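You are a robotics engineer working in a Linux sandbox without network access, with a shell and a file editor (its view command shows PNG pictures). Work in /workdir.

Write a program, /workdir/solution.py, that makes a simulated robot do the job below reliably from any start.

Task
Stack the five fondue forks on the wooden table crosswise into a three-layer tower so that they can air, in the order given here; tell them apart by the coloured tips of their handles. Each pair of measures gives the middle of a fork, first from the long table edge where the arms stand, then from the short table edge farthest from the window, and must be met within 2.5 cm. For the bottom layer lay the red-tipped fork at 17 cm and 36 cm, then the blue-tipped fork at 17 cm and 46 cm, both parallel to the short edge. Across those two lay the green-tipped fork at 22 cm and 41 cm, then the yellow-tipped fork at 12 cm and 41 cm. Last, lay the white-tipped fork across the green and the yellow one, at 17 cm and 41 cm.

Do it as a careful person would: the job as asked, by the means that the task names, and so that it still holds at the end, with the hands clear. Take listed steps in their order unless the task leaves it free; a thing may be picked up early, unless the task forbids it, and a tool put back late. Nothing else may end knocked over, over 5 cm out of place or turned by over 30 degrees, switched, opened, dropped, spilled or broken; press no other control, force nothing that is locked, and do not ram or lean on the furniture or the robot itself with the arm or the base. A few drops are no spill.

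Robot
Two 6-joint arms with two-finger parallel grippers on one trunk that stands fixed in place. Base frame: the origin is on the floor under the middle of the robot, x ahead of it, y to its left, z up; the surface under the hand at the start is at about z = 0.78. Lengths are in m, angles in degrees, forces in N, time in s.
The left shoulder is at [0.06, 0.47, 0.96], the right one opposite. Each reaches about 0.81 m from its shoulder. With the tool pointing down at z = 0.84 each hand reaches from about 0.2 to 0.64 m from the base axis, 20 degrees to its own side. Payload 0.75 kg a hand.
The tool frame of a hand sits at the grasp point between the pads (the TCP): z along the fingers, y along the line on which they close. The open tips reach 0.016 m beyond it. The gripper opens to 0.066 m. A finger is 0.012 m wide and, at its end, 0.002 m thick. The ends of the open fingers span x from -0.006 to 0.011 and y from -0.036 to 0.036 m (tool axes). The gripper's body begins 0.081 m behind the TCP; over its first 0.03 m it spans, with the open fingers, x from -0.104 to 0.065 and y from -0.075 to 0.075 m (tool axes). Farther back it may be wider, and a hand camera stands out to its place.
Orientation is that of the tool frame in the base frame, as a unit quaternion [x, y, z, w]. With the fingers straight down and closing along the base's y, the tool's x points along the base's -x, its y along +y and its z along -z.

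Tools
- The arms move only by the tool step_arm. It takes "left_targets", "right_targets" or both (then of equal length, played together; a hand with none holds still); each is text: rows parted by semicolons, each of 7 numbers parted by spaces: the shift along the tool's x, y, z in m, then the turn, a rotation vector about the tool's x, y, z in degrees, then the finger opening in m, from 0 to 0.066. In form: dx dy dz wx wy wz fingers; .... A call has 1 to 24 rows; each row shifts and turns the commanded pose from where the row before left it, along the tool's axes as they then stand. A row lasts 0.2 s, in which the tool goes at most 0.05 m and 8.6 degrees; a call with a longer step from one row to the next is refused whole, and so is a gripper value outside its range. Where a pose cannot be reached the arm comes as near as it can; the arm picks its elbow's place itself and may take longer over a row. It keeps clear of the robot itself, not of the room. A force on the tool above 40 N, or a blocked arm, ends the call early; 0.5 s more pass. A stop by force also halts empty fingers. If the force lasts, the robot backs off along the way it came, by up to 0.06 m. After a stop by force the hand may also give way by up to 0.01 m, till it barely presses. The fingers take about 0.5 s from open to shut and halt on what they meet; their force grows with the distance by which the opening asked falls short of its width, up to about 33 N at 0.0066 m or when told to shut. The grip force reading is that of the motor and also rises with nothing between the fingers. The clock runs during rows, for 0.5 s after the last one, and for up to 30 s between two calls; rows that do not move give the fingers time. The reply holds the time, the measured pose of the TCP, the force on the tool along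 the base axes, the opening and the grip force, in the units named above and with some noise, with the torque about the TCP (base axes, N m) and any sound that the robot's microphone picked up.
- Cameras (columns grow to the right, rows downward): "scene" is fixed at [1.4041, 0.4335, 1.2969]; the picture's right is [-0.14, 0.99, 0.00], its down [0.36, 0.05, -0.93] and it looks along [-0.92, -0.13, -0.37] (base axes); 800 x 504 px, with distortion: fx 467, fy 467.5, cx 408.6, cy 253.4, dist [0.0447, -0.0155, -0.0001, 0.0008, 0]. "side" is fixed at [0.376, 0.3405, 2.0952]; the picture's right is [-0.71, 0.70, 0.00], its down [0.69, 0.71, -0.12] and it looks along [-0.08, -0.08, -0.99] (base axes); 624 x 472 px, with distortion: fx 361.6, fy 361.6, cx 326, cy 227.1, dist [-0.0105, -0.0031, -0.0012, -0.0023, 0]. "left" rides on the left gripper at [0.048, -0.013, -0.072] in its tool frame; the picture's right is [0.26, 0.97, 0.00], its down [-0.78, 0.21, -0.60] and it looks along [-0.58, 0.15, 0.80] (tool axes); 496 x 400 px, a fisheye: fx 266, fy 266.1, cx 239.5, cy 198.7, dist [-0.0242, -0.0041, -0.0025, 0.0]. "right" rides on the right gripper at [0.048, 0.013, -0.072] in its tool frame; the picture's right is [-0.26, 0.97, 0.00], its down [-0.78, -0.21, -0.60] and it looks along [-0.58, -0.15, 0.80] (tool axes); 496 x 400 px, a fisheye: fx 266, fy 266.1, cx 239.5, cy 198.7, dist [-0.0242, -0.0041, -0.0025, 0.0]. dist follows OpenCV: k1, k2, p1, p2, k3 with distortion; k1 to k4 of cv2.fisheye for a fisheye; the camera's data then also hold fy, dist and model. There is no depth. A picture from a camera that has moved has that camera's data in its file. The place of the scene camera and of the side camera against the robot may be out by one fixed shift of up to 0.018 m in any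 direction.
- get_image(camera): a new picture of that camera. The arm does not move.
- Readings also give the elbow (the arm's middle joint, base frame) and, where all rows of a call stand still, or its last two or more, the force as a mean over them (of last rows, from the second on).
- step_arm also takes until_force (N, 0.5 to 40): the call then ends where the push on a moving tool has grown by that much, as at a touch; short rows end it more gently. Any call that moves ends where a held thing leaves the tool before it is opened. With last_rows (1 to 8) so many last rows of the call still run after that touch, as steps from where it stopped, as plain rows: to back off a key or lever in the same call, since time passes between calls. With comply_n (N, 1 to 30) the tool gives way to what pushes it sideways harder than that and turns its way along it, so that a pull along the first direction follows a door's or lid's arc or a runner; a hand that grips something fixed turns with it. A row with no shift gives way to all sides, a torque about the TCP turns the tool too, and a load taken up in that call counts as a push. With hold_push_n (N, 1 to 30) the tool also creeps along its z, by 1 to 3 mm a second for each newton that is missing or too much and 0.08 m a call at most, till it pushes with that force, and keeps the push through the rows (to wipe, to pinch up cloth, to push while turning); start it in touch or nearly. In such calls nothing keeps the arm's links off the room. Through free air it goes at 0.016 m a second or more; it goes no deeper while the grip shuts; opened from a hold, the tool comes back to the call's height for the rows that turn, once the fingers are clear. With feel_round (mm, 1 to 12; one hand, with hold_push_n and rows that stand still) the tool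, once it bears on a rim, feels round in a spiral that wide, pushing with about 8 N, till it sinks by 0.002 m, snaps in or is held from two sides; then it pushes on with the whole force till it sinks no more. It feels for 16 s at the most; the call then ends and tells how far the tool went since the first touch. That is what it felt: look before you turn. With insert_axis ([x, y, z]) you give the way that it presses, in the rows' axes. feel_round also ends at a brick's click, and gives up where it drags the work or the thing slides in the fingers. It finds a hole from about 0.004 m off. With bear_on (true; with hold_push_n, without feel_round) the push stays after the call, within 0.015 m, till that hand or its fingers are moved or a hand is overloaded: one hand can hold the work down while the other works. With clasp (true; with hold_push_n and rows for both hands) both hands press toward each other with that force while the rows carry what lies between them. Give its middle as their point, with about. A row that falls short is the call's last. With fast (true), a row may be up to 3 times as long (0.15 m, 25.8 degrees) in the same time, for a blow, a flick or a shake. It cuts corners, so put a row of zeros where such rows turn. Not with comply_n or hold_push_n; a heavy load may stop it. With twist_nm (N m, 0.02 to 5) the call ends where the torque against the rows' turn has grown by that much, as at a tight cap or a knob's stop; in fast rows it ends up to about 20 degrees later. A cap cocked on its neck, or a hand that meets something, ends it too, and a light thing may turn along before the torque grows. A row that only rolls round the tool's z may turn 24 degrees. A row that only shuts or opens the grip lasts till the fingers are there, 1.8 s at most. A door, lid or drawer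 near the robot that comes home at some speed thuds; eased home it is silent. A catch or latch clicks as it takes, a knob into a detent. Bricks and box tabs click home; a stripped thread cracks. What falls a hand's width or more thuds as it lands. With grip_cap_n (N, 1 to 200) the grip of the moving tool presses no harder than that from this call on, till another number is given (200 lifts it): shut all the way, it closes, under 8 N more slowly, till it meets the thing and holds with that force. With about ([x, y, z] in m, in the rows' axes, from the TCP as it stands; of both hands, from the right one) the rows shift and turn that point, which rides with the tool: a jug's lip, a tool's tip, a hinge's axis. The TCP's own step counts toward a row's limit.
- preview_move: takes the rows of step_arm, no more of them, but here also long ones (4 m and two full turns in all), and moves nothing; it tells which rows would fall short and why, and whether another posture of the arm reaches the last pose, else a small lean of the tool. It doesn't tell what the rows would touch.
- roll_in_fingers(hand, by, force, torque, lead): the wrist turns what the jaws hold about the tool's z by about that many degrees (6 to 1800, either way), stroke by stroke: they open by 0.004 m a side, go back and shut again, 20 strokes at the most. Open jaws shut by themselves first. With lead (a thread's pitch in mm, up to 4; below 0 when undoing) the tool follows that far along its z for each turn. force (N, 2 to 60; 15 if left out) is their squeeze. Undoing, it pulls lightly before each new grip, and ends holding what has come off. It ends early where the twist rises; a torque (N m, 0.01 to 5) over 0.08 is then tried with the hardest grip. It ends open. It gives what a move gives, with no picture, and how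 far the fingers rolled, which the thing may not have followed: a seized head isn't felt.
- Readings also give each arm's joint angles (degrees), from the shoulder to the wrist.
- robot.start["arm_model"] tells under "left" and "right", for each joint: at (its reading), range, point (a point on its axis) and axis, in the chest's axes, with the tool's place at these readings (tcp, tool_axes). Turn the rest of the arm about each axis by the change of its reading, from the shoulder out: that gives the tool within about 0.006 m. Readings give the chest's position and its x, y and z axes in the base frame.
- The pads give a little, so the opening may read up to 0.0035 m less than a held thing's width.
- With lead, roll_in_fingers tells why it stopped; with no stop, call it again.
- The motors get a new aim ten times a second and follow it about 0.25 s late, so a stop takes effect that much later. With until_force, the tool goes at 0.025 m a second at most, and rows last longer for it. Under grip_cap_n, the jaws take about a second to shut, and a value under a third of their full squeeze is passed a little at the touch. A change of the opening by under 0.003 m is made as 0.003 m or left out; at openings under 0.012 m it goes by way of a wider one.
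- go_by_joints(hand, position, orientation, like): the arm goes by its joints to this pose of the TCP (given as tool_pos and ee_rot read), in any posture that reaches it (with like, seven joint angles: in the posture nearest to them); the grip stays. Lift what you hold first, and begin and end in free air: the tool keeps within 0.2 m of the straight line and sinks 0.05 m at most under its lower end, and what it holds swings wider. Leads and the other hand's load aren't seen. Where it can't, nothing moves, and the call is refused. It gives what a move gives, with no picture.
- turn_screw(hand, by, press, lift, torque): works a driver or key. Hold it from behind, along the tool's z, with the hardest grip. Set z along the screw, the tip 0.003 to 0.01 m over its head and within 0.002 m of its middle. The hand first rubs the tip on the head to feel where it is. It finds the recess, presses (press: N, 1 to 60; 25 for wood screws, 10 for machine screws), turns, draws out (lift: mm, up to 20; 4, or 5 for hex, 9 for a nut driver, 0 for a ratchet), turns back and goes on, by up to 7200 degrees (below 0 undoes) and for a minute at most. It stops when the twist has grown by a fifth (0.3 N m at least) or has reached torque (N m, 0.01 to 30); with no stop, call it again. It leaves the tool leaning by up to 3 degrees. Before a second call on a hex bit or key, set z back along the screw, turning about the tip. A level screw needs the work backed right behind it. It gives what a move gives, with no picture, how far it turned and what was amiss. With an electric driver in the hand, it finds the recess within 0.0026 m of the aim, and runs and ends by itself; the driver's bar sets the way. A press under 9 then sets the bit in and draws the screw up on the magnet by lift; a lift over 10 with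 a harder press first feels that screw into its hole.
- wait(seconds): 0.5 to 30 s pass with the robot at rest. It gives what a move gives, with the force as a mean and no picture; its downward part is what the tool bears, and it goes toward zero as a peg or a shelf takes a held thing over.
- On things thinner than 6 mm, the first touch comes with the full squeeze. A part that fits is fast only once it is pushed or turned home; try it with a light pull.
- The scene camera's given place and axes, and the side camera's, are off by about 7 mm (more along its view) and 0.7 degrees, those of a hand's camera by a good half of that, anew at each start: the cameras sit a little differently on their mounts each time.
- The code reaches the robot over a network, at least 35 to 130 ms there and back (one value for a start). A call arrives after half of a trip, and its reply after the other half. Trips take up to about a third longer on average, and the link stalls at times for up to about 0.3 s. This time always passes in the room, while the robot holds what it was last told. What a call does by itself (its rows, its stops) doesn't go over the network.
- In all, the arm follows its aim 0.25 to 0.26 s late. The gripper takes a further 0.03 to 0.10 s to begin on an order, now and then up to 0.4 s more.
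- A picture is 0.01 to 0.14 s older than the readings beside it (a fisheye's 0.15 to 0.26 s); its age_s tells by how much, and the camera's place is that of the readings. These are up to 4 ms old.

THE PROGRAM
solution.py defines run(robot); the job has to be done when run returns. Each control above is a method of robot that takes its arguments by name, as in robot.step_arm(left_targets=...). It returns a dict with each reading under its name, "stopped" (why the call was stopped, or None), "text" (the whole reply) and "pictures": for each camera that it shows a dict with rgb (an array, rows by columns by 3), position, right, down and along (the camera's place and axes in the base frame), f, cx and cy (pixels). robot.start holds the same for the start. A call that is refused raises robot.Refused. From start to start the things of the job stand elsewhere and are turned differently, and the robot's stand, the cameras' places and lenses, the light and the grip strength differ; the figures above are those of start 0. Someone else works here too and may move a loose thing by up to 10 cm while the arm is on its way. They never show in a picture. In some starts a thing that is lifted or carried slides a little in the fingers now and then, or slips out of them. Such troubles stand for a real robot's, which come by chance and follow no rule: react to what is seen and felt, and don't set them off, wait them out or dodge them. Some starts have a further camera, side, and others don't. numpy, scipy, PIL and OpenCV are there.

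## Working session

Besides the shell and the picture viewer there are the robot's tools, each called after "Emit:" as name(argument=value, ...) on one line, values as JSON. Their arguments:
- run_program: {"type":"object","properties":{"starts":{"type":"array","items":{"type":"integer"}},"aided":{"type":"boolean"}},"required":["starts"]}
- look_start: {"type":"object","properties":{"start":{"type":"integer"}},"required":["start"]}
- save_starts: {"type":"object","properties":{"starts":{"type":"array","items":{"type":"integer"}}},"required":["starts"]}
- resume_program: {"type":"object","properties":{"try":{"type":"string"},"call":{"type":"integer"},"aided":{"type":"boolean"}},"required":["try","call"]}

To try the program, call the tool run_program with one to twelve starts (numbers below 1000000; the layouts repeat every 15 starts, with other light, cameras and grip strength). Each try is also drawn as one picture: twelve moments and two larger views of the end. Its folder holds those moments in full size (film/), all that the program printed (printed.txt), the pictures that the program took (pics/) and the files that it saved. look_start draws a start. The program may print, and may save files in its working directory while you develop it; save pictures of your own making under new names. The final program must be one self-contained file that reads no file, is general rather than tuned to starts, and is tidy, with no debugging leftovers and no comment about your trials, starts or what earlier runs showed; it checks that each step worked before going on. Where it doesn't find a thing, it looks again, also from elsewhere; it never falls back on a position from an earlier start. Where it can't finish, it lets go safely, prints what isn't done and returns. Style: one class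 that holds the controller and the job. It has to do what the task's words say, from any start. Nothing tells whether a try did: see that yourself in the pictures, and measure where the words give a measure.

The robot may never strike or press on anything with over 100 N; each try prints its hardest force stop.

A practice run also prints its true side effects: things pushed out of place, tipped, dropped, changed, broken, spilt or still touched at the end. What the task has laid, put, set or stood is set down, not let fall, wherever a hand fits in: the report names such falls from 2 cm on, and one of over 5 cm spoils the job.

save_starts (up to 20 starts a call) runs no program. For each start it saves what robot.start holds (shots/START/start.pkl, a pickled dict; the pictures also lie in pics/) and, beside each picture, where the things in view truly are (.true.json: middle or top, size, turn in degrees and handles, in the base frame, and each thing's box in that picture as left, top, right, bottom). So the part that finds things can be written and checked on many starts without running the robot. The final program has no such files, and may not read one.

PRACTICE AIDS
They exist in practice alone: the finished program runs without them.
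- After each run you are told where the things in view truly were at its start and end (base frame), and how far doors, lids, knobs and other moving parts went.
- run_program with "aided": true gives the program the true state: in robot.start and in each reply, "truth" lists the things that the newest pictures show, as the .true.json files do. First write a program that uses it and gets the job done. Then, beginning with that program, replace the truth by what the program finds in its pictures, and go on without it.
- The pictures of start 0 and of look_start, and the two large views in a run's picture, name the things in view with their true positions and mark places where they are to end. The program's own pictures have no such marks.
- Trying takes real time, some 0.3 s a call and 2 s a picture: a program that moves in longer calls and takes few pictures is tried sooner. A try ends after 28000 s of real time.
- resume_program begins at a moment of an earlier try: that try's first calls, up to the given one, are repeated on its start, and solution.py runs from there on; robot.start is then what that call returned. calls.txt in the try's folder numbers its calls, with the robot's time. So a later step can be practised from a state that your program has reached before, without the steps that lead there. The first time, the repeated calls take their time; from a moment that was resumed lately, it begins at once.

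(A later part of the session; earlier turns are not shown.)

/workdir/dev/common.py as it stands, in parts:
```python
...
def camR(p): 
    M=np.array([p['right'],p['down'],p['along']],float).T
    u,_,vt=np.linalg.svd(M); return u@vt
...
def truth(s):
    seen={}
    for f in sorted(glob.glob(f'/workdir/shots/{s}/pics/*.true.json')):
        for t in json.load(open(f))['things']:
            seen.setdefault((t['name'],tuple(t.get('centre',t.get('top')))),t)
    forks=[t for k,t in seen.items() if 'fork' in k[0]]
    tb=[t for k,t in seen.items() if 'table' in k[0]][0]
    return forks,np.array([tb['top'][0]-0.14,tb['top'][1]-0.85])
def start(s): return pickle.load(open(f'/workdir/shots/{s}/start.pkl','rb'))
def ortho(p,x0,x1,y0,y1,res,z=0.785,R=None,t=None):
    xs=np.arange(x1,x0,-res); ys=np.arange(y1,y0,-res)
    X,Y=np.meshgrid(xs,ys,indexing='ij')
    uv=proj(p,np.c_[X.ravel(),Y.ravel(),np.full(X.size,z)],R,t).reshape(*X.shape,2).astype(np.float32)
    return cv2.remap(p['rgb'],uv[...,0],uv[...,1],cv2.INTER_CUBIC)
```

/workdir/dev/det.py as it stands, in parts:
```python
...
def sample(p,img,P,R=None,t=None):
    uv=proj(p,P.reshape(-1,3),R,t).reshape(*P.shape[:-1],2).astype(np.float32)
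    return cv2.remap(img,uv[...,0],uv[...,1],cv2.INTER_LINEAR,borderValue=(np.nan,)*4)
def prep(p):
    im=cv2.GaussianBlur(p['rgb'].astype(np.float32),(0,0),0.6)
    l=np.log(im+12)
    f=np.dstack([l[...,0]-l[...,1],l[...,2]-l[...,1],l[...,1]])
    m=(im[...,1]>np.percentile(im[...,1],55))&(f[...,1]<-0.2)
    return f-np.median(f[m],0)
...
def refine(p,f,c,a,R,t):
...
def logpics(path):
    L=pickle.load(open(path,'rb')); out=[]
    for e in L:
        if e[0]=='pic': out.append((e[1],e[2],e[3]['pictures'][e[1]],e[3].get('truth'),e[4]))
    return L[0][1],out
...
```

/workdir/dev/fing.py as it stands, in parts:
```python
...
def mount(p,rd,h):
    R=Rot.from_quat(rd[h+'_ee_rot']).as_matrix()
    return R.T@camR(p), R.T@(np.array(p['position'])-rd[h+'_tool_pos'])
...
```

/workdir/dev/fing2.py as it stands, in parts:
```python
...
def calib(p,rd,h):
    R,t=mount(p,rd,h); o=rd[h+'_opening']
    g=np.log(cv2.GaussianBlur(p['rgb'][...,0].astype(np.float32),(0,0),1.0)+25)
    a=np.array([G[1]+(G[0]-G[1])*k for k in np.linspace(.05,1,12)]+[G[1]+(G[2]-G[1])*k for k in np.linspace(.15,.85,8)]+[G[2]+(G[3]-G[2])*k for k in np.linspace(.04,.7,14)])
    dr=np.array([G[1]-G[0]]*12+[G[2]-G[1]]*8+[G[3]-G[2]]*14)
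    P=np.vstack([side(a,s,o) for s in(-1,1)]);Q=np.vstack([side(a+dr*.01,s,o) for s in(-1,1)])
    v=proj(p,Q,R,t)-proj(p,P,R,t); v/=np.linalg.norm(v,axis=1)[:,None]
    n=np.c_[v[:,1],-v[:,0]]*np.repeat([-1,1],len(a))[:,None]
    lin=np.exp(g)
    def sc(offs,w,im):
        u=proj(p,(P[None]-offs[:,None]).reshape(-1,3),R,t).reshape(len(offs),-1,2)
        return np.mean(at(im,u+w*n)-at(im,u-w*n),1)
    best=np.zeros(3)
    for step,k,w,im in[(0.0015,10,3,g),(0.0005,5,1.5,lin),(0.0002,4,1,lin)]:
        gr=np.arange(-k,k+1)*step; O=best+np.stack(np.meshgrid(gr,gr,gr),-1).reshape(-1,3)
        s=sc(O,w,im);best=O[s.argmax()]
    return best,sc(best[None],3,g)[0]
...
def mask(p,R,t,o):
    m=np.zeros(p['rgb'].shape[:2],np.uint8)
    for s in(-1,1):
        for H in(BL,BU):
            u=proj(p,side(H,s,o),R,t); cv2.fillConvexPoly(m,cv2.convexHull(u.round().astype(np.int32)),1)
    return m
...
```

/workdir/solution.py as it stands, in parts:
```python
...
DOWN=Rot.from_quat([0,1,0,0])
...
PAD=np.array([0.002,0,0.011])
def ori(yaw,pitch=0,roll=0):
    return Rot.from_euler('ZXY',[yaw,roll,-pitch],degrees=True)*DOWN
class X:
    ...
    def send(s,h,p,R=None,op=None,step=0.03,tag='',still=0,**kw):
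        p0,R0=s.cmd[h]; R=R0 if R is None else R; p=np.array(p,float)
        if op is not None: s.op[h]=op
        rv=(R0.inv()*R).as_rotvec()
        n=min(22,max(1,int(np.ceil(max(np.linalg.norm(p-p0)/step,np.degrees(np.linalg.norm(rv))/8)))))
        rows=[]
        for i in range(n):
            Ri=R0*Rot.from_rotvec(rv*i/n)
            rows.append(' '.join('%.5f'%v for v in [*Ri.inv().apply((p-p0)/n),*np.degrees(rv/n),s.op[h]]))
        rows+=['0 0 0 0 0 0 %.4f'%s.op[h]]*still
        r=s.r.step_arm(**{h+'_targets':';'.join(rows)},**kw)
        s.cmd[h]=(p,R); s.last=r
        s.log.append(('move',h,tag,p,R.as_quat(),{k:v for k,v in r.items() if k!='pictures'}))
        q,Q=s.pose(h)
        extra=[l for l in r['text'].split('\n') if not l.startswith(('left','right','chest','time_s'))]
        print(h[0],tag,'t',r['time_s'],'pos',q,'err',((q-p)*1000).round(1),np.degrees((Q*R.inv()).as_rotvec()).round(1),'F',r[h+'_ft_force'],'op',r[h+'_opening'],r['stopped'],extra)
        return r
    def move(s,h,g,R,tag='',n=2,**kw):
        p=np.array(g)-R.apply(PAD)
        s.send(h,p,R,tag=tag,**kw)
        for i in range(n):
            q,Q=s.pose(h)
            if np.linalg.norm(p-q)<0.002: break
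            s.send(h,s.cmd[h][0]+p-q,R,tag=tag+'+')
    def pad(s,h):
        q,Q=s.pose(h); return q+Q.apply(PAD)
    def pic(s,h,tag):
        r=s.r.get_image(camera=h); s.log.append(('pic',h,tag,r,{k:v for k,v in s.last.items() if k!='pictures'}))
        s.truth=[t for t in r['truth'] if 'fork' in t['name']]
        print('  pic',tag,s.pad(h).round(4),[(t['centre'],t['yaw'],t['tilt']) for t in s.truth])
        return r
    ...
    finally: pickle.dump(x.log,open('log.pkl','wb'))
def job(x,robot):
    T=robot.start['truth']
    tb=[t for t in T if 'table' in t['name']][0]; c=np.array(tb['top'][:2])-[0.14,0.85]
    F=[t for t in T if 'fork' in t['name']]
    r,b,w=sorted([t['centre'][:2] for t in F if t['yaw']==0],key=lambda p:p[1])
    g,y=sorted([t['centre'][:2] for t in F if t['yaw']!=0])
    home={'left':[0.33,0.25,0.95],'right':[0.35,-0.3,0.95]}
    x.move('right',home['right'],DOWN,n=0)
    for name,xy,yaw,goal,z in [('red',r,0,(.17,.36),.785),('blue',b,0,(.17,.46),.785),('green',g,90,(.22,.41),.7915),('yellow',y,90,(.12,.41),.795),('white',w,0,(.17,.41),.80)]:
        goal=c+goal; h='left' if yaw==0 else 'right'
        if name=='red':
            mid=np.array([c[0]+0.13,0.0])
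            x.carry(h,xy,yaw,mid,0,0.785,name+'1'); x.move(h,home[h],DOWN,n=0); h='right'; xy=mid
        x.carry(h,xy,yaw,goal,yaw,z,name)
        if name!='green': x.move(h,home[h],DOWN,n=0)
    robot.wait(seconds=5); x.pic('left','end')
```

View /workdir/v/o.png

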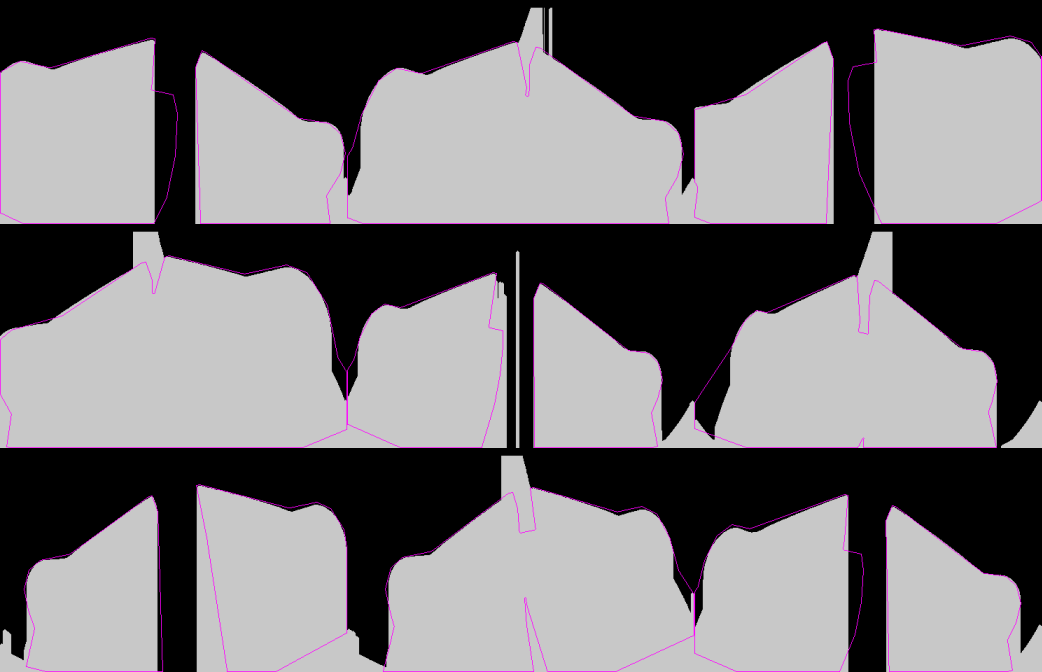

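```bash
cd /workdir/dev; sed -i 's/^BU=.*/BU=np.array([[0.0163+0.0112*np.cos(a),y,-0.05+0.0112*np.sin(a)] for a in np.radians(range(0,360,30)) for y in(0,0.026)]+[[-0.007,0.048,-0.06],[-0.01,0,-0.07],[-0.01,0.048,-0.07]])/; s/(0.0015,10,3,g)/(0.0015,12,3,g)/' fing2.py
cat > det2.py <<'EOF'
from fing2 import *
import warnings; warnings.filterwarnings('ignore')
from types import SimpleNamespace as NS
def unproj(p,uv):
    x=(uv[...,0]-p['cx'])/p['f'];y=(uv[...,1]-p['cy'])/p['fy'];td=np.hypot(x,y);th=td.copy();d=p['dist']
    for _ in range(8): t2=th*th; th=td/(1+t2*(d[0]+t2*(d[1]+t2*(d[2]+t2*d[3]))))
    s=np.sin(th)/np.maximum(td,1e-9); return np.stack([x*s,y*s,np.cos(th)],-1)
def view(p,rd,h,off):
    Rm,tm=mount(p,rd,h); T=Rot.from_quat(rd[h+'_ee_rot']).as_matrix()
    f=prep(p); m=cv2.dilate(mask(p,Rm,tm+off,rd[h+'_opening']),np.ones((5,5)))>0
    yy,xx=np.mgrid[:400,:496]; m|=np.hypot(xx-p['cx'],yy-p['cy'])>268
    f[m]=np.nan
    return NS(p=p,f=f,R=camR(p),t=np.array(p['position'])+T@off,tcp=np.array(rd[h+'_tool_pos']),T=T,h=h,q=np.array(rd[h+'_joint angles']))
def det(v,z=0.785,R=None,t=None,res=0.002):
    R=v.R if R is None else R;t=v.t if t is None else t
    g=np.arange(-0.36,0.36,res)
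    X,Y=np.meshgrid(t[0]+g,t[1]+g,indexing='ij')
    red=sample(v.p,v.f[...,0],np.dstack([X,Y,0*X+z]),R,t)
    ok=np.isfinite(red)&(np.hypot(X-t[0],Y-t[1])<2.0*(t[2]-z)); red=np.clip(np.where(ok,red,0),-0.05,0.6).astype(np.float32); ok=ok.astype(np.float32)
    red=cv2.GaussianBlur(red,(0,0),0.7);okb=cv2.GaussianBlur(ok,(0,0),0.7)
    best=np.zeros_like(red);ang=np.zeros_like(red)
    for a in np.radians(np.arange(0,180,6)):
        k=np.zeros((25,25),np.float32)
        for s in np.linspace(-10,10,41): k[int(round(12+s*np.cos(a))),int(round(12+s*np.sin(a)))]=1
        W=cv2.filter2D(okb,-1,k/k.sum());A=cv2.filter2D(red,-1,k/k.sum())/(W+1e-3)
        A=np.where(W>0.3,A,1).astype(np.float32)
        sh=lambda d:cv2.warpAffine(A,np.float32([[1,0,d*np.cos(a)],[0,1,-d*np.sin(a)]]),A.shape[::-1],borderValue=1)
        sc=np.where(W>0.9,A-np.maximum(sh(5.5),sh(-5.5)),0)
        ang[sc>best]=a;best=np.maximum(best,sc)
    out=[]
    for it in range(10):
        i,j=np.unravel_index(best.argmax(),best.shape)
        sc=best[i,j]
        if sc<0.1:break
        c,u,s0,s1,st,w=refine(v.p,v.f,np.array([X[i,j],Y[i,j],z]),ang[i,j],R,t)
        al=(X-c[0])*u[0]+(Y-c[1])*u[1];ac=-(X-c[0])*u[1]+(Y-c[1])*u[0]
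        best[(al>s0-0.02)&(al<s1+0.02)&(abs(ac)<0.009)]=0; best[i-4:i+5,j-4:j+5]=0
        mid=st[:,abs(T)<=0.003].mean(1)
        seg=lambda a,b:mid[(S>=min(a,b))&(S<=max(a,b))].mean(0)
        out.append(NS(score=sc,c=c,u=u,s0=s0,s1=s1,strip=st,w=w,a=c+s0*u,b=c+s1*u,seg=seg,mid=mid,
            cut0=not np.isfinite(seg(s0-0.004,s0)[0]),cut1=not np.isfinite(seg(s1,s1+0.004)[0])))
    return out
if __name__=='__main__':
    out=[]
    for s in(0,3,9):
        st,P=logpics(f'../runs/003_start{s}/log.pkl')
        off={h:calib(st['pictures'][h],st,h)[0] for h in('left','right')}
        for h,tag,p,tr,rd in P:
            if tag.split()[-1] not in('hover','low','up','open','down'): continue
            v=view(p,rd,h,off[h]); D=det(v)
            for d in D: del d.seg
            v.f=None
            out.append((s,tag,v,D,tr))
            if s==3: print(tag,[(round(float(d.score),2),int((d.s1-d.s0)*1000),round(float(d.w)*1000),int(d.cut0)+int(d.cut1)) for d in D])
    pickle.dump(out,open('dets.pkl','wb'))
EOF
time python3 det2.py
```

```text
red1 hover [(0.32, 73, 12, 0), (0.32, 87, 10, 0), (0.28, 73, 10, 0), (0.21, 63, 9, 0), (0.18, 41, 10, 0), (0.13, 20, 14, 0), (0.12, 27, 11, 0)]
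red1 low [(0.39, 74, 12, 0), (0.33, 64, 12, 1), (0.3, 82, 9, 1), (0.12, 12, 14, 0)]
red1 down [(0.4, 71, 8, 1), (0.32, 79, 9, 1), (0.18, 30, 10, 1), (0.13, 55, 10, 0), (0.1, 26, 21, 1), (0.1, 42, 13, 0)]
red1 open [(0.34, 74, 9, 1)]
red1 up [(0.35, 90, 10, 1), (0.28, 72, 8, 0), (0.22, 74, 10, 0), (0.17, 153, 30, 0), (0.14, 20, 14, 0), (0.14, 22, 22, 0), (0.13, 54, 13, 0)]
red hover [(0.34, 43, 10, 1), (0.33, 90, 10, 0), (0.19, 10, 16, 0), (0.13, 27, 15, 0), (0.12, 23, 12, 0), (0.11, 24, 16, 0)]
red low [(0.27, 82, 10, 1)]
red down [(0.25, 72, 10, 1)]
red open [(0.26, 70, 6, 1)]
red up [(0.32, 92, 8, 0), (0.18, 29, 10, 0), (0.17, 23, 22, 0), (0.11, 22, 13, 0)]
blue hover [(0.25, 74, 10, 0), (0.22, 74, 10, 0), (0.18, 94, 13, 2)]
blue low [(0.34, 72, 10, 1), (0.28, 75, 8, 0)]
blue down [(0.35, 76, 8, 1), (0.34, 61, 11, 1), (0.12, 59, 12, 1)]
blue open [(0.35, 74, 8, 1), (0.15, 62, 14, 1)]
blue up [(0.23, 85, 11, 1), (0.22, 76, 10, 1), (0.13, 22, 22, 1)]
green hover [(0.27, 74, 10, 0), (0.22, 74, 10, 0), (0.13, 41, 8, 0)]
green low [(0.27, 74, 8, 1), (0.24, 88, 8, 1)]
green down [(0.26, 80, 7, 1), (0.24, 50, 10, 1)]
green open [(0.32, 32, 10, 1), (0.22, 57, 10, 1)]
green up [(0.39, 90, 10, 0), (0.2, 78, 10, 0), (0.19, 20, 14, 0), (0.17, 20, 23, 0), (0.1, 24, 24, 0)]
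yellow hover [(0.19, 75, 10, 0), (0.13, 49, 14, 1), (0.11, 47, 15, 0)]
yellow low [(0.25, 69, 8, 1)]
yellow down [(0.23, 47, 10, 1)]
yellow open [(0.41, 49, 8, 1), (0.22, 75, 10, 1), (0.22, 62, 12, 1), (0.19, 54, 9, 0), (0.16, 20, 14, 0), (0.14, 23, 13, 0), (0.13, 66, 10, 0), (0.1, 22, 16, 1), (0.1, 320, 0, 2)]
yellow up [(0.37, 91, 10, 0), (0.25, 78, 12, 0), (0.2, 24, 12, 0), (0.19, 22, 12, 1), (0.18, 25, 12, 0), (0.18, 81, 10, 0), (0.1, 20, 26, 0)]
white hover [(0.22, 74, 10, 0)]
white low [(0.27, 76, 8, 1)]
white down [(0.36, 71, 7, 1)]
white open [(0.36, 72, 8, 1), (0.34, 87, 10, 0), (0.25, 82, 8, 1), (0.2, 66, 11, 1), (0.11, 69, 8, 0), (0.1, 36, 14, 1), (0.1, 24, 26, 1), (0.1, 85, 13, 0)]
white up [(0.27, 89, 10, 1), (0.27, 82, 10, 0), (0.27, 76, 9, 0), (0.2, 81, 10, 0), (0.18, 24, 8, 1), (0.15, 25, 14, 1), (0.12, 54, 8, 1), (0.12, 47, 15, 1), (0.1, 26, 22, 1), (0.1, 25, 15, 0)]
real	0m32.602s
user	0m42.927s
sys	0m1.038s
```

```bash
cd /workdir/dev; cat > posefit.py <<'EOF'
from det2 import *
import sys
def pose(v,x):
    E=Rot.from_rotvec(np.radians(x[:3])).as_matrix(); return E@v.R, v.tcp+x[3:6]/1000+E@(v.t-v.tcp)
def obs_forks(v,tr,x):
    R,t=pose(v,x); v.f=view(v.p,v.rd,v.h,v.off).f if v.f is None else v.f
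    O=[]
    F=[k for k in tr if 'fork' in k['name']]
    for d in det(v,R=R,t=t):
        if d.score<0.17 or d.s1-d.s0<0.04 or d.s1-d.s0>0.105 or d.w>0.015: continue
        best=None
        for k in F:
            a=np.radians(k['yaw']);u=np.array([np.cos(a),np.sin(a),0]);c=np.array(k['centre'])
            if abs(u@d.u)<0.95: continue
            e=np.linalg.norm((c-0.07*u-d.c)[:2]*(1-0.6*abs(u[:2])))
            if best is None or e<best[0]: best=(e,c,u,k)
        if best is None or best[0]>0.022 or best[1][2]>0.786: continue
        e,c,u,k=best
        ends=[(d.a,d.cut0),(d.b,d.cut1)]
        if u@d.u<0: ends=ends[::-1]
        L=d.s1-d.s0
        for (P,cut),s in zip(ends,(-0.108,-0.032)):
            ray=(P-t)@R; ray/=np.linalg.norm(ray)
            O.append((ray,c+s*u,u,(not cut) and s>-0.05))
    return O
def obs_edges(v,corner,x,w):
    R,t=pose(v,x); O=[]
    im=cv2.GaussianBlur(v.f[...,2]-2*v.f[...,1],(0,0),0.7)
    for u,n,rng in[(np.array([0,1.,0]),np.array([1.,0,0]),np.arange(0.01,1.1,0.012)),(np.array([1.,0,0]),np.array([0,1.,0]),np.arange(0.01,0.38,0.012))]:
        k=np.arange(-w,w,0.0005)
        P=np.r_[corner,0.78]+rng[:,None,None]*u+k[None,:,None]*n
        pr=sample(v.p,im,P,R,t); g=pr[:,8:]-pr[:,:-8]
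        for i in range(len(rng)):
            if not np.isfinite(pr[i]).all() or np.linalg.norm((P[i,0]-t)[:2])>2.2*(t[2]-.78): continue
            j=g[i].argmax()
            if g[i,j]<0.4: continue
            ray=(P[i,j+4]-t)@R
            O.append((ray/np.linalg.norm(ray),np.r_[corner,0.78],u,False))
    return O
def resid(v,O,x):
    R,t=pose(v,x); r=[]
    for ray,P,u,lon in O:
        d=R@ray; Q=t+d*(P[2]-t[2])/d[2]; e=(Q-P)*1000; sc=0.15/np.linalg.norm(Q-t)
        r.append((-e[0]*u[1]+e[1]*u[0])*sc)
        if lon: r.append((e@u-5*max(0,(d@u)/-d[2])*0.5)*sc*0.5)
    return np.array(r)
if __name__=='__main__':
  for s in(0,3,9):
    st,P=logpics(f'../runs/003_start{s}/log.pkl'); _,corner=truth(s)
    for h in('left','right'):
        off=calib(st['pictures'][h],st,h)[0]; V=[]
        for hh,tag,p,tr,rd in [(h,'start',st['pictures'][h],st['truth'],st)]+P:
            if hh!=h or tag.split()[-1] not in('hover','up','start','end','low'): continue
            v=view(p,rd,h,off);v.tag=tag;v.tr=tr;V.append(v)
        x=np.zeros(6)
        for w in(0.035,0.02,0.01):
            for v in V: v.O=obs_forks(v,v.tr,x); v.ne=len(v.O); v.O+=obs_edges(v,corner,x,w)
            r=least_squares(lambda x:np.r_[np.concatenate([resid(v,v.O,x) for v in V]),x[3:]/5],x,loss='soft_l1'); x=r.x
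        print('start',s,h,'const E',x.round(1),'med res',np.median(abs(r.fun)).round(2))
        for v in V:
            r0=resid(v,v.O,x)
            if len(r0)<6: continue
            r=least_squares(lambda y:np.r_[resid(v,v.O,y),(y-x)/[4,4,4,5,5,5]*0.5],x,loss='soft_l1')
            print('   %-13s'%v.tag,v.tcp.round(2),v.ne,len(v.O)-v.ne,r.x.round(1),np.median(abs(r0)).round(1),np.median(abs(r.fun)).round(1))
EOF
time python3 posefit.py
```

```text
start 0 left const E [-2.4  0.3  4.1 -1.6 -3.2  4.9] med res 0.58
   start         [0.33 0.14 1.01] 8 23 [-3.5  0.8  3.6 -0.6  0.6  9.2] 0.4 0.1
   red1 hover    [0.32 0.16 0.91] 8 18 [-3.6  1.1  4.2  0.3 -1.9 12.5] 0.8 0.2
   red1 low      [0.34 0.16 0.82] 4 0 [-0.2  3.3  6.3  5.3 -2.4 -1.7] 1.4 0.3
   red1 up       [0.32 0.   0.87] 6 19 [-3.7  1.7  3.8 -0.5 -1.9  7.4] 0.8 0.1
   blue hover    [0.29 0.21 0.9 ] 4 29 [-3.3 -0.2  3.9 -3.4 -0.7  8.2] 0.3 0.2
   blue low      [0.31 0.21 0.82] 4 11 [-3.6  0.7  4.7 -0.6 -2.8  8.3] 0.3 0.2
   blue up       [0.36 0.01 0.87] 4 5 [-2.9  0.5  4.  -2.4 -1.9  3.3] 0.4 0.1
   white hover   [0.3  0.37 0.89] 2 16 [-2.8 -1.5  4.1 -2.6 -3.7  9.6] 1.8 0.1
   white low     [0.32 0.37 0.82] 2 6 [-5.  -3.   5.7 -1.9  1.5  7.8] 1.4 0.3
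   end           [0.33 0.25 0.96] 0 19 [-2.4  0.1  3.9 -1.6 -3.2  4.9] 0.4 0.1
start 0 right const E [-4.8  0.3  3.5  1.7 -3.8 -5.9] med res 1.84
   start         [ 0.36 -0.21  0.98] 4 10 [-5.3  1.6  2.6  7.3  3.6 -0.6] 1.5 0.2
   red hover     [ 0.32 -0.    0.9 ] 2 17 [-6.6 -1.3  2.2  5.8 -3.1  8.2] 1.6 0.1
   green hover   [ 0.43 -0.31  0.9 ] 4 0 [-7.2  2.4  2.2  0.8  8.4 -3.2] 3.2 0.3
   green up      [ 0.47 -0.1   0.88] 4 2 [-2.5  1.4  3.  13.  -4.9 -4.1] 2.6 0.3
   yellow hover  [ 0.55 -0.37  0.88] 2 3 [-1.8  2.   2.7 -1.5  0.6  9.2] 5.2 0.2
   yellow up     [ 0.37 -0.1   0.89] 4 7 [-6.7  0.9  4.   9.3 -1.5  2.5] 0.6 0.2
start 3 left const E [-0.1  0.3  4.3  0.7 -1.1  4.3] med res 0.54
   start         [0.34 0.11 1.  ] 10 36 [-1.7  0.9  4.1  2.2  5.4  8.2] 0.3 0.2
   red1 hover    [0.32 0.12 0.91] 10 25 [-4.5  2.1  4.5  5.   8.2 15.9] 0.5 0.2
   red1 low      [0.34 0.12 0.82] 6 4 [-2.   1.8  4.9  2.3 -0.3  6.2] 1.4 0.2
   red1 up       [0.32 0.   0.87] 8 23 [-4.3  2.1  4.4  5.1  6.8 16.7] 0.5 0.2
   blue hover    [0.33 0.2  0.9 ] 4 21 [-1.7  0.6  4.3  0.1  2.4  8.1] 0.7 0.1
   blue low      [0.35 0.21 0.82] 4 0 [ 0.3  3.   5.7  7.1  0.3 -1.3] 1.2 0.2
   blue up       [ 0.36 -0.03  0.87] 4 5 [-0.2  0.8  4.7  0.9 -0.6  2. ] 0.5 0.1
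   white hover   [0.29 0.26 0.89] 2 32 [-0.6 -0.7  4.9  2.5 -0.9  5.2] 1.2 0.2
   white low     [0.31 0.26 0.82] 2 12 [ 1.9 -5.7  4.4 -4.4 -2.8  6. ] 0.6 0.1
   white up      [ 0.36 -0.08  0.88] 4 0 [-0.  -0.1  4.5 -0.4 -1.2  2.8] 0.4 0.0
   end           [0.34 0.25 0.96] 0 23 [-0.1  0.5  4.1  0.6 -1.1  4.3] 0.2 0.1
start 3 right const E [ 0.6  1.2 -6.6 -2.4  2.8  2.8] med res 0.64
   start         [ 0.37 -0.19  1.  ] 0 21 [ 0.7  1.5 -6.2 -2.5  2.8  2.9] 0.2 0.1
   red hover     [0.32 0.   0.9 ] 4 24 [ 0.3  2.1 -6.5 -1.1 -2.2  8.4] 0.7 0.1
   red low       [0.33 0.   0.81] 2 8 [ 0.1  1.  -6.9 -1.   0.4  6.4] 0.1 0.1
   red up        [ 0.35 -0.14  0.88] 4 14 [-3.8  1.3 -5.6  0.3 10.6  3.4] 0.6 0.1
   green hover   [ 0.47 -0.39  0.9 ] 4 5 [ 0.1  0.7 -9.  -4.1 11.5  7.4] 1.4 0.3
   green low     [ 0.47 -0.38  0.82] 4 0 [ -6.    1.6 -10.1   2.   11.2  -4.3] 0.7 0.4
   green up      [ 0.47 -0.16  0.88] 2 5 [ 1.6  2.  -6.2  4.7  0.6  2.3] 0.6 0.1
   yellow up     [ 0.37 -0.15  0.89] 4 11 [-0.3  1.2 -5.3  0.7  3.2 10.6] 0.8 0.2
start 9 left const E [1.3 1.1 0.8 0.4 2.6 3.6] med res 0.77
   start         [0.33 0.13 1.01] 6 59 [1.1 0.8 0.6 0.1 5.2 6. ] 0.6 0.3
   red1 hover    [0.34 0.19 0.9 ] 6 40 [-0.1 -0.1  0.7 -2.6  5.7  6.8] 0.4 0.2
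   red1 low      [0.36 0.19 0.82] 6 13 [1.7 0.8 1.1 1.  2.1 3.3] 0.4 0.1
   red1 up       [0.37 0.   0.87] 4 20 [0.7 1.3 1.1 4.5 1.6 6.3] 1.9 0.1
   blue hover    [0.37 0.26 0.9 ] 6 22 [ 0.9  1.4  1.1 -0.8  2.9  4.9] 1.6 0.1
   blue low      [0.39 0.26 0.82] 4 1 [-4.2  2.   1.6  0.8  6.4  6.5] 1.0 0.3
   blue up       [0.41 0.06 0.87] 6 9 [-1.3  2.7  2.3  9.   7.7  7.7] 1.3 0.3
   white hover   [0.38 0.31 0.9 ] 4 20 [ 1.7  2.5  1.1  1.3 -2.1  7.3] 2.3 0.2
   white up      [0.41 0.01 0.89] 4 10 [-0.9  1.6  1.7  8.3  4.9 13. ] 1.7 0.2
   end           [0.33 0.25 0.96] 4 54 [ 2.4  1.8  0.9  0.9 11.9 28.3] 0.4 0.4
start 9 right const E [ 1.9  2.  -2.8 -0.1 -2.9  4.5] med res 0.56
   start         [ 0.34 -0.11  1.01] 4 45 [ 0.9  2.  -2.6 -0.6  4.3  2.2] 0.2 0.1
   red hover     [ 0.37 -0.    0.9 ] 2 20 [ 1.1  0.6 -2.7 -3.8 -5.9  8. ] 0.6 0.1
   red low       [0.38 0.03 0.88] 2 13 [ 1.3  0.3 -2.2 -2.8 -5.   9.2] 0.6 0.1
   red up        [ 0.31 -0.28  1.06] 2 41 [ 2.6  2.5 -2.6  4.1 -1.7  3.6] 0.6 0.2
   green up      [ 0.42 -0.3   1.06] 2 21 [ 3.1  2.  -2.1  0.1 -1.9  0.2] 0.5 0.1
   yellow hover  [ 0.45 -0.53  1.07] 2 6 [ 2.9  1.8 -3.7  1.2  5.5 -2.5] 2.2 0.1
   yellow up     [ 0.33 -0.3   1.07] 0 15 [ 1.9  2.2 -2.7 -0.2 -2.9  4.5] 0.4 0.1
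real	1m12.304s
user	1m33.277s
sys	0m1.822s
```

```bash
cd /workdir/dev; cat > a5.py <<'EOF'
from posefit import *
def fk(m,q):
    R=np.eye(3);t=np.zeros(3);ax=[];pt=[]
    for a,p,d in zip(np.array(m['axis']),np.array(m['point']),np.radians(np.array(q)-m['at'])):
        ax.append(R@a);pt.append(R@p+t)
        Q=Rot.from_rotvec(a*d).as_matrix(); t=t+R@(p-Q@p);R=R@Q
    tcp=R@m['tcp']+t
    J=np.array([np.r_[np.cross(a,tcp-p),a] for a,p in zip(ax,pt)]).T
    return tcp,J[:,[0,1,3,4,5,6]]
if __name__=='__main__':
  for s in(0,3,9):
    L=pickle.load(open(f'../runs/003_start{s}/log.pkl','rb')); st=L[0][1]
    for e in L:
        if e[0]=='pic' and e[2].split()[-1] in('closed','over'):
            h,rd=e[1],e[4]
            if rd[h+'_opening']<0.005: continue
            R=Rot.from_quat(rd[h+'_ee_rot']);pad=rd[h+'_tool_pos']+R.apply([0.002,0,0.011])
            k=min([k for k in e[3]['truth'] if 'fork' in k['name']],key=lambda k:np.linalg.norm(k['centre']+R.apply([0.045,0,0])-pad))
            a=np.radians(k['yaw']);u=np.array([np.cos(a),np.sin(a),0]);d=k['centre']-pad
            x=-R.apply([1,0,0])
            print(s,h[0],'%-14s'%e[2],'along %.1f lat %.1f z %.1f'%(d@u*1000,(-d[0]*u[1]+d[1]*u[0])*1000,d[2]*1000),'dyaw %.1f'%(k['yaw']-np.degrees(np.arctan2(x[1],x[0]))),'tilt',k['tilt'],k['foot_top_z'],'padz %.4f'%pad[2],end='\n' if 'over' in e[2] else ' | ')
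    for h in('left','right'):
        prev=np.array(st[h+'_joint angles']);A=[]
        for e in L:
            if e[0]=='move' and e[1]==h:
                rd=e[5];q=np.array(rd[h+'_joint angles']);_,J=fk(st['arm_model'][h],q)
                err=np.r_[e[3]-rd[h+'_tool_pos'],(Rot.from_quat(e[4])*Rot.from_quat(rd[h+'_ee_rot']).inv()).as_rotvec()]
                if np.linalg.norm(err[:3])<0.04 and e[2] not in('lower','ease','close','open'): A.append(np.r_[np.degrees(np.linalg.solve(J,err)),(q-prev)[[0,1,3,4,5,6]]])
                prev=q
        A=np.array(A)
        for j in range(6):
            f=lambda m:'%5.2f±%.2f(%d)'%(np.median(A[m,j]),A[m,j].std(),m.sum()) if m.any() else '-'
            print('   ',h,j,'+:',f(A[:,6+j]>0.5),' -:',f(A[:,6+j]<-0.5),end=' |' if j%2==0 else '\n')
EOF
python3 a5.py; python3 - <<'EOF'
import sys; sys.path.insert(0,'/workdir/dev')
from common import *
ims=[]
for s in (10,6):
  for z in(0.912,):
    im=ortho(start(s)['pictures']['side'],0.0,0.9,-0.7,0.7,0.001,z=z).copy()
    for x in np.arange(0.1,0.9,0.1): cv2.line(im,(0,int((0.9-x)*1000)),(1400,int((0.9-x)*1000)),(0,255,255),1); cv2.putText(im,'%.1f'%x,(3,int((0.9-x)*1000)-3),0,.6,(255,0,0),2)
    ims.append(im[100:850,:1400])
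cv2.imwrite('/workdir/v/o.png',np.vstack(ims)[...,::-1])
EOF
```

```text
0 l red1 closed    along 43.0 lat -3.6 z 0.0 dyaw 3.3 tilt 3 [0.78, 0.791] padz 0.7850 | 0 l red1 over      along 42.2 lat -4.1 z -0.2 dyaw 3.1 tilt 2 [0.789, 0.801] padz 0.7952
0 r red closed     along 43.7 lat -7.1 z -0.5 dyaw 2.1 tilt 3 [0.78, 0.791] padz 0.7855 | 0 r red over       along 41.8 lat -7.3 z -0.5 dyaw 2.2 tilt 3 [0.793, 0.805] padz 0.7995
0 l blue closed    along 43.4 lat -4.0 z -0.3 dyaw 4.1 tilt 2 [0.78, 0.79] padz 0.7853 | 0 l blue over      along 42.6 lat -3.6 z -0.2 dyaw 2.9 tilt 2 [0.788, 0.802] padz 0.7952
0 r green closed   along 43.9 lat 0.1 z -0.2 dyaw 1.8 tilt 1 [0.78, 0.79] padz 0.7852 | 0 r green over     along 42.2 lat -1.6 z -0.7 dyaw 1.0 tilt 2 [0.789, 0.806] padz 0.7987
0 r yellow closed  along 43.7 lat -0.2 z 0.0 dyaw 1.9 tilt 1 [0.78, 0.79] padz 0.7850 | 0 r yellow over    along 38.7 lat -2.9 z -0.9 dyaw 2.0 tilt 1 [0.798, 0.812] padz 0.8059
0 l white closed   along 46.8 lat -1.4 z -0.9 dyaw 3.0 tilt 2 [0.78, 0.79] padz 0.7859 | 0 l white over     along 44.0 lat -3.8 z -1.8 dyaw 2.8 tilt 8 [0.804, 0.822] padz 0.8148
    left 0 +:  0.08±0.10(7)  -: -0.13±0.22(8) |    left 1 +:  0.62±0.28(14)  -: -1.30±0.52(10)
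    left 2 +:  0.73±0.24(15)  -: -0.43±0.44(9) |    left 3 +: -0.03±0.37(2)  -: -0.85±0.00(1)
    left 4 +:  0.32±0.20(9)  -: -0.56±0.37(18) |    left 5 +:  0.22±0.15(7)  -: -0.05±0.58(8)
    right 0 +:  0.09±0.08(6)  -: -0.14±0.12(9) |    right 1 +:  0.53±0.35(9)  -: -1.84±0.75(12)
    right 2 +:  0.79±0.64(17)  -: -0.10±0.56(9) |    right 3 +: -  -:  0.14±0.00(1)
    right 4 +: -0.12±0.39(9)  -: -0.29±0.47(20) |    right 5 +:  0.10±0.25(7)  -: -0.40±0.19(8)
3 l red1 closed    along 43.6 lat -1.0 z 1.1 dyaw 3.1 tilt 0 [0.78, 0.79] padz 0.7839 | 3 l red1 over      along 42.9 lat -1.0 z 2.3 dyaw 4.2 tilt 1 [0.795, 0.807] padz 0.7987
3 r red closed     along 43.8 lat -1.7 z -0.8 dyaw -8.8 tilt 2 [0.78, 0.79] padz 0.7858 | 3 r red over       along 43.3 lat -1.4 z 1.2 dyaw -8.9 tilt 3 [0.793, 0.808] padz 0.7998
3 l blue closed    along 44.6 lat -1.1 z 0.1 dyaw 2.2 tilt 2 [0.78, 0.79] padz 0.7849 | 3 l blue over      along 43.7 lat -0.7 z 1.0 dyaw 3.9 tilt 6 [0.787, 0.801] padz 0.7930
3 r green closed   along 44.9 lat -0.5 z 0.6 dyaw -9.8 tilt 1 [0.78, 0.791] padz 0.7844 | 3 r green over     along 44.3 lat 0.5 z -1.3 dyaw -8.1 tilt 2 [0.798, 0.813] padz 0.8063
3 r yellow closed  along 44.1 lat 0.2 z 0.5 dyaw -9.2 tilt 0 [0.78, 0.79] padz 0.7845 | 3 r yellow over    along 43.1 lat 1.2 z -1.0 dyaw -9.1 tilt 2 [0.802, 0.816] padz 0.8100
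3 l white closed   along 44.1 lat -0.9 z -0.6 dyaw 3.2 tilt 1 [0.78, 0.79] padz 0.7856 | 3 l white over     along 42.4 lat -1.7 z -0.1 dyaw 2.2 tilt 18 [0.797, 0.818] padz 0.8081
    left 0 +:  0.15±0.12(9)  -:  0.00±0.28(6) |    left 1 +:  0.67±0.31(12)  -: -1.46±0.70(10)
    left 2 +:  0.65±0.24(15)  -: -0.39±0.74(9) |    left 3 +:  0.22±0.21(3)  -: -0.37±0.27(6)
    left 4 +:  0.27±0.52(10)  -: -0.28±0.33(17) |    left 5 +:  0.22±0.14(9)  -:  0.08±0.31(6)
    right 0 +:  0.11±0.13(6)  -: -0.11±0.17(9) |    right 1 +:  0.45±0.29(10)  -: -1.65±0.74(12)
    right 2 +:  0.32±0.63(13)  -: -0.43±0.49(9) |    right 3 +: -0.67±0.00(1)  -: -0.12±0.00(1)
    right 4 +:  0.11±0.40(10)  -: -0.25±0.49(17) |    right 5 +:  0.40±0.38(7)  -: -0.14±0.26(8)
9 l blue closed    along 45.5 lat 3.4 z 0.3 dyaw 0.0 tilt 0 [0.78, 0.79] padz 0.7847 | 9 l blue over      along 47.2 lat 4.3 z 1.4 dyaw 1.0 tilt 1 [0.789, 0.8] padz 0.7926
9 r green closed   along 42.0 lat -0.1 z -0.2 dyaw -2.9 tilt 1 [0.78, 0.79] padz 0.7852 | 9 r green over     along 39.4 lat -1.0 z -1.9 dyaw -4.9 tilt 12 [0.793, 0.807] padz 0.8019
9 r yellow closed  along 42.1 lat 0.9 z 0.4 dyaw -2.2 tilt 1 [0.78, 0.79] padz 0.7846 | 9 r yellow over    along 41.0 lat 0.0 z 1.9 dyaw -2.8 tilt 2 [0.804, 0.817] padz 0.8091
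9 l white closed   along 43.7 lat 2.5 z 0.1 dyaw 0.1 tilt 0 [0.78, 0.79] padz 0.7849 | 9 l white over     along 46.8 lat 4.2 z 1.8 dyaw 1.0 tilt 4 [0.811, 0.826] padz 0.8162
    left 0 +:  0.27±0.06(6)  -: -0.11±0.15(9) |    left 1 +:  0.71±0.33(12)  -: -1.65±0.53(9)
    left 2 +:  0.68±0.48(14)  -: -0.07±0.39(9) |    left 3 +:  0.13±0.00(1)  -: -0.19±0.00(1)
    left 4 +: -0.09±0.28(10)  -: -0.41±0.43(19) |    left 5 +:  0.16±0.09(6)  -: -0.00±0.27(9)
    right 0 +:  0.37±0.00(1)  -: -0.32±0.00(1) |    right 1 +:  0.30±0.00(1)  -: -1.26±0.00(1)
    right 2 +:  0.62±0.00(1)  -:  0.42±0.00(1) |    right 3 +: -  -: -
    right 4 +: -0.53±0.00(1)  -: -0.43±0.00(1) |    right 5 +:  0.49±0.00(1)  -: -0.24±0.00(1)
```

View /workdir/v/o.png

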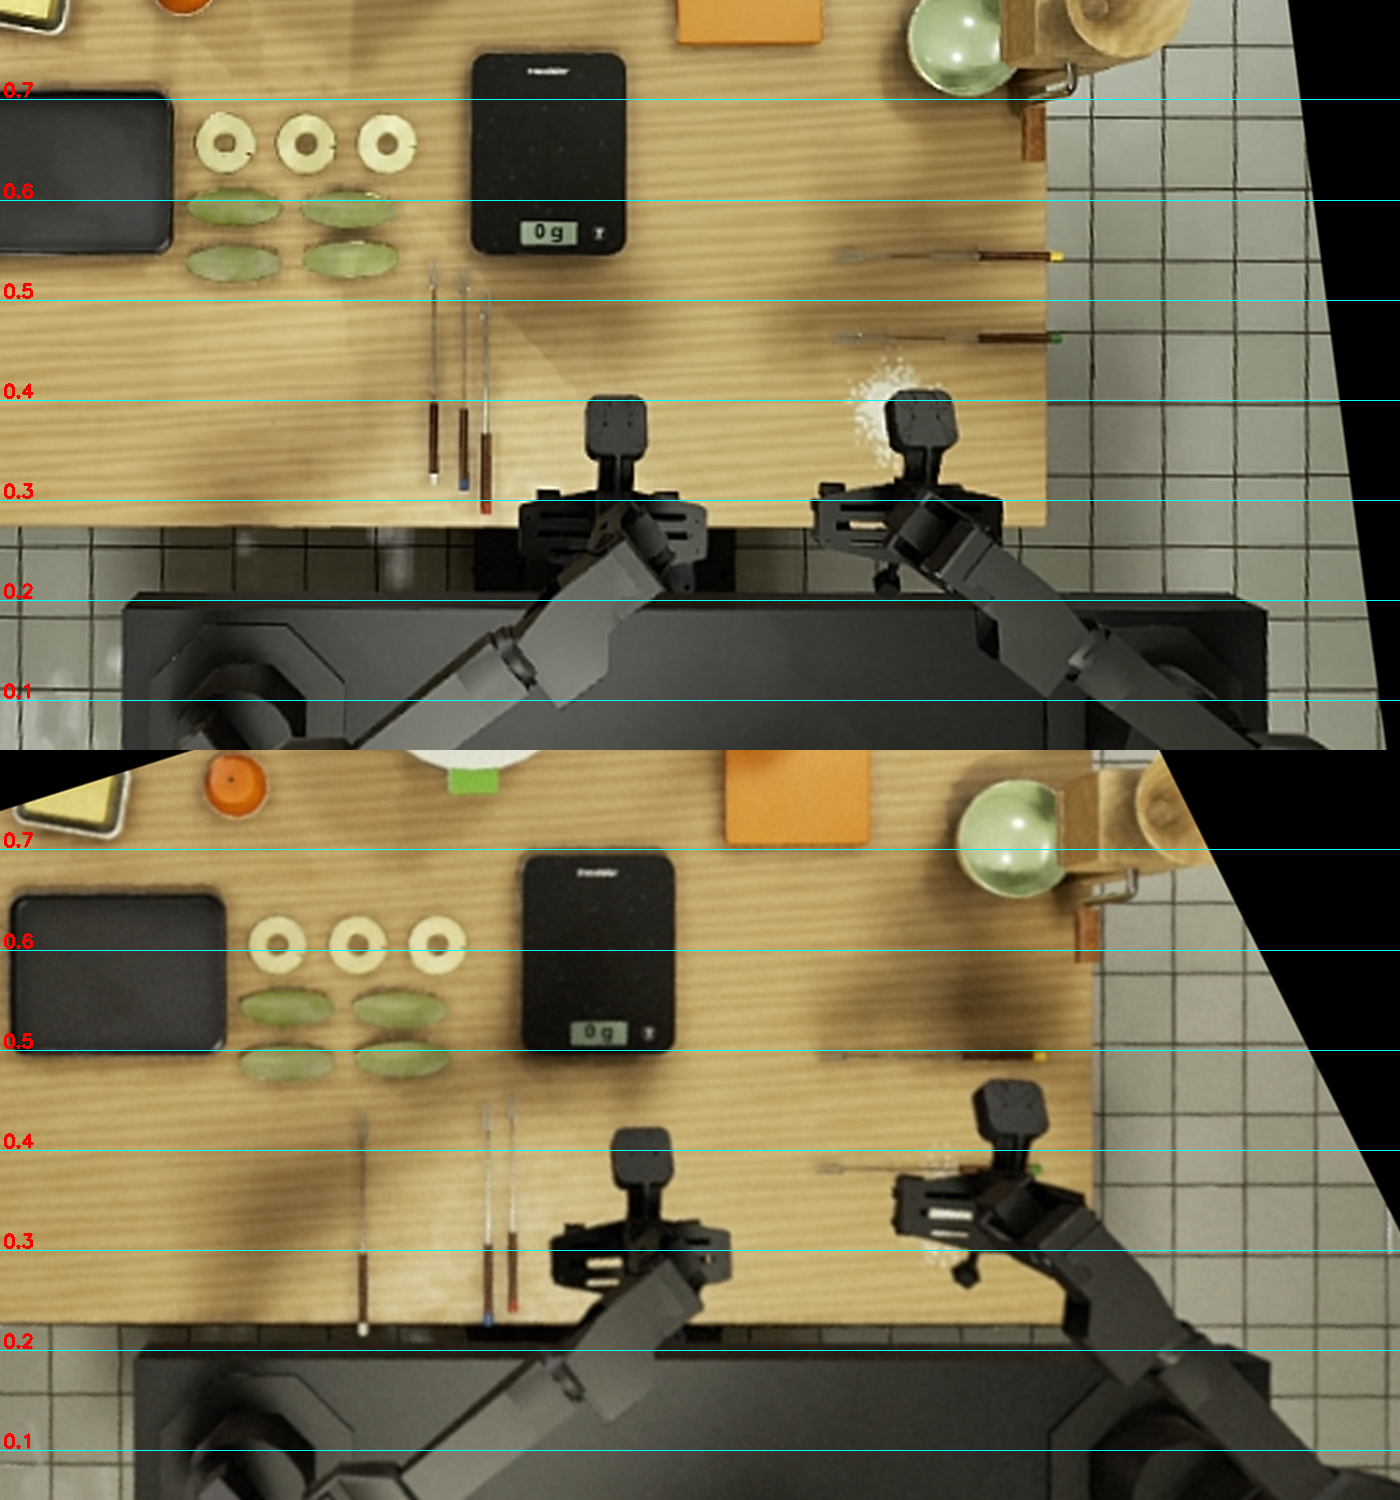

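```bash
cd /workdir; cp solution.py dev/aided1.py; python3 - <<'EOF'
s=open('dev/aided1.py').read()
s=s[:s.index('def job(')]
s=s.replace("print(h[0],tag","if 0: print(h[0],tag").replace("print('  pic'","if 0: print('  pic'")
s+='''
def job(x,robot):
    T=robot.start['truth']
    tb=[t for t in T if 'table' in t['name']][0]; c=np.array(tb['top'][:2])-[0.14,0.85]
    def prev(h,g,R):
        p0,R0=x.cmd[h]; p=np.array(g)-R.apply(PAD)
        row=[*R0.inv().apply(p-p0),*np.degrees((R0.inv()*R).as_rotvec()),0.024]
        r=robot.preview_move(**{h+'_targets':' '.join('%.4f'%v for v in row)})
        return r
    if c[0]<0.22:
        x.move('left',[0.33,0.3,0.82],DOWN,n=0)
        for gx,pt in [(.29,0),(.28,0),(.27,0),(.26,0),(.25,0),(.245,-10),(.245,-15),(.235,-15),(.235,-20),(.22,-25)]:
            r=prev('left',[gx,0.3,0.785],ori(0,pt)); print(gx,pt,r['text'][:230])
        print(r.keys())
        for y in(-.02,-.04,-.06): print(y,prev('left',[.35,y,0.785],ori(0,0))['text'][:200])
        x.move('left',[0.33,0.3,0.9],DOWN,n=0)
    for h,sites in (('left',[(0.33,0.22,0),(0.33,0.05,0),(0.36,0.2,-60),(0.36,0.15,60)]),('right',[(0.33,c[1]+0.06,0),(0.42,c[1]+0.04,90),(0.36,c[1]+0.15,90),(0.34,-0.03,0),(0.34,-0.05,90)])):
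        for k,(a,b,yaw) in enumerate(sites):
            for z in (1.0,0.91,0.83):
                x.move(h,[a,b,z],ori(yaw),n=0,op=0.066,still=2); x.pic(h,'site%d %.2f'%(k,z))
            x.move(h,[a,b,0.95],ori(yaw),n=0)
        x.move(h,[0.33,0.3 if h=='left' else -0.3,0.97],DOWN,n=0)
'''
open('solution.py','w').write(s)
EOF
```

```text
(no output)
```

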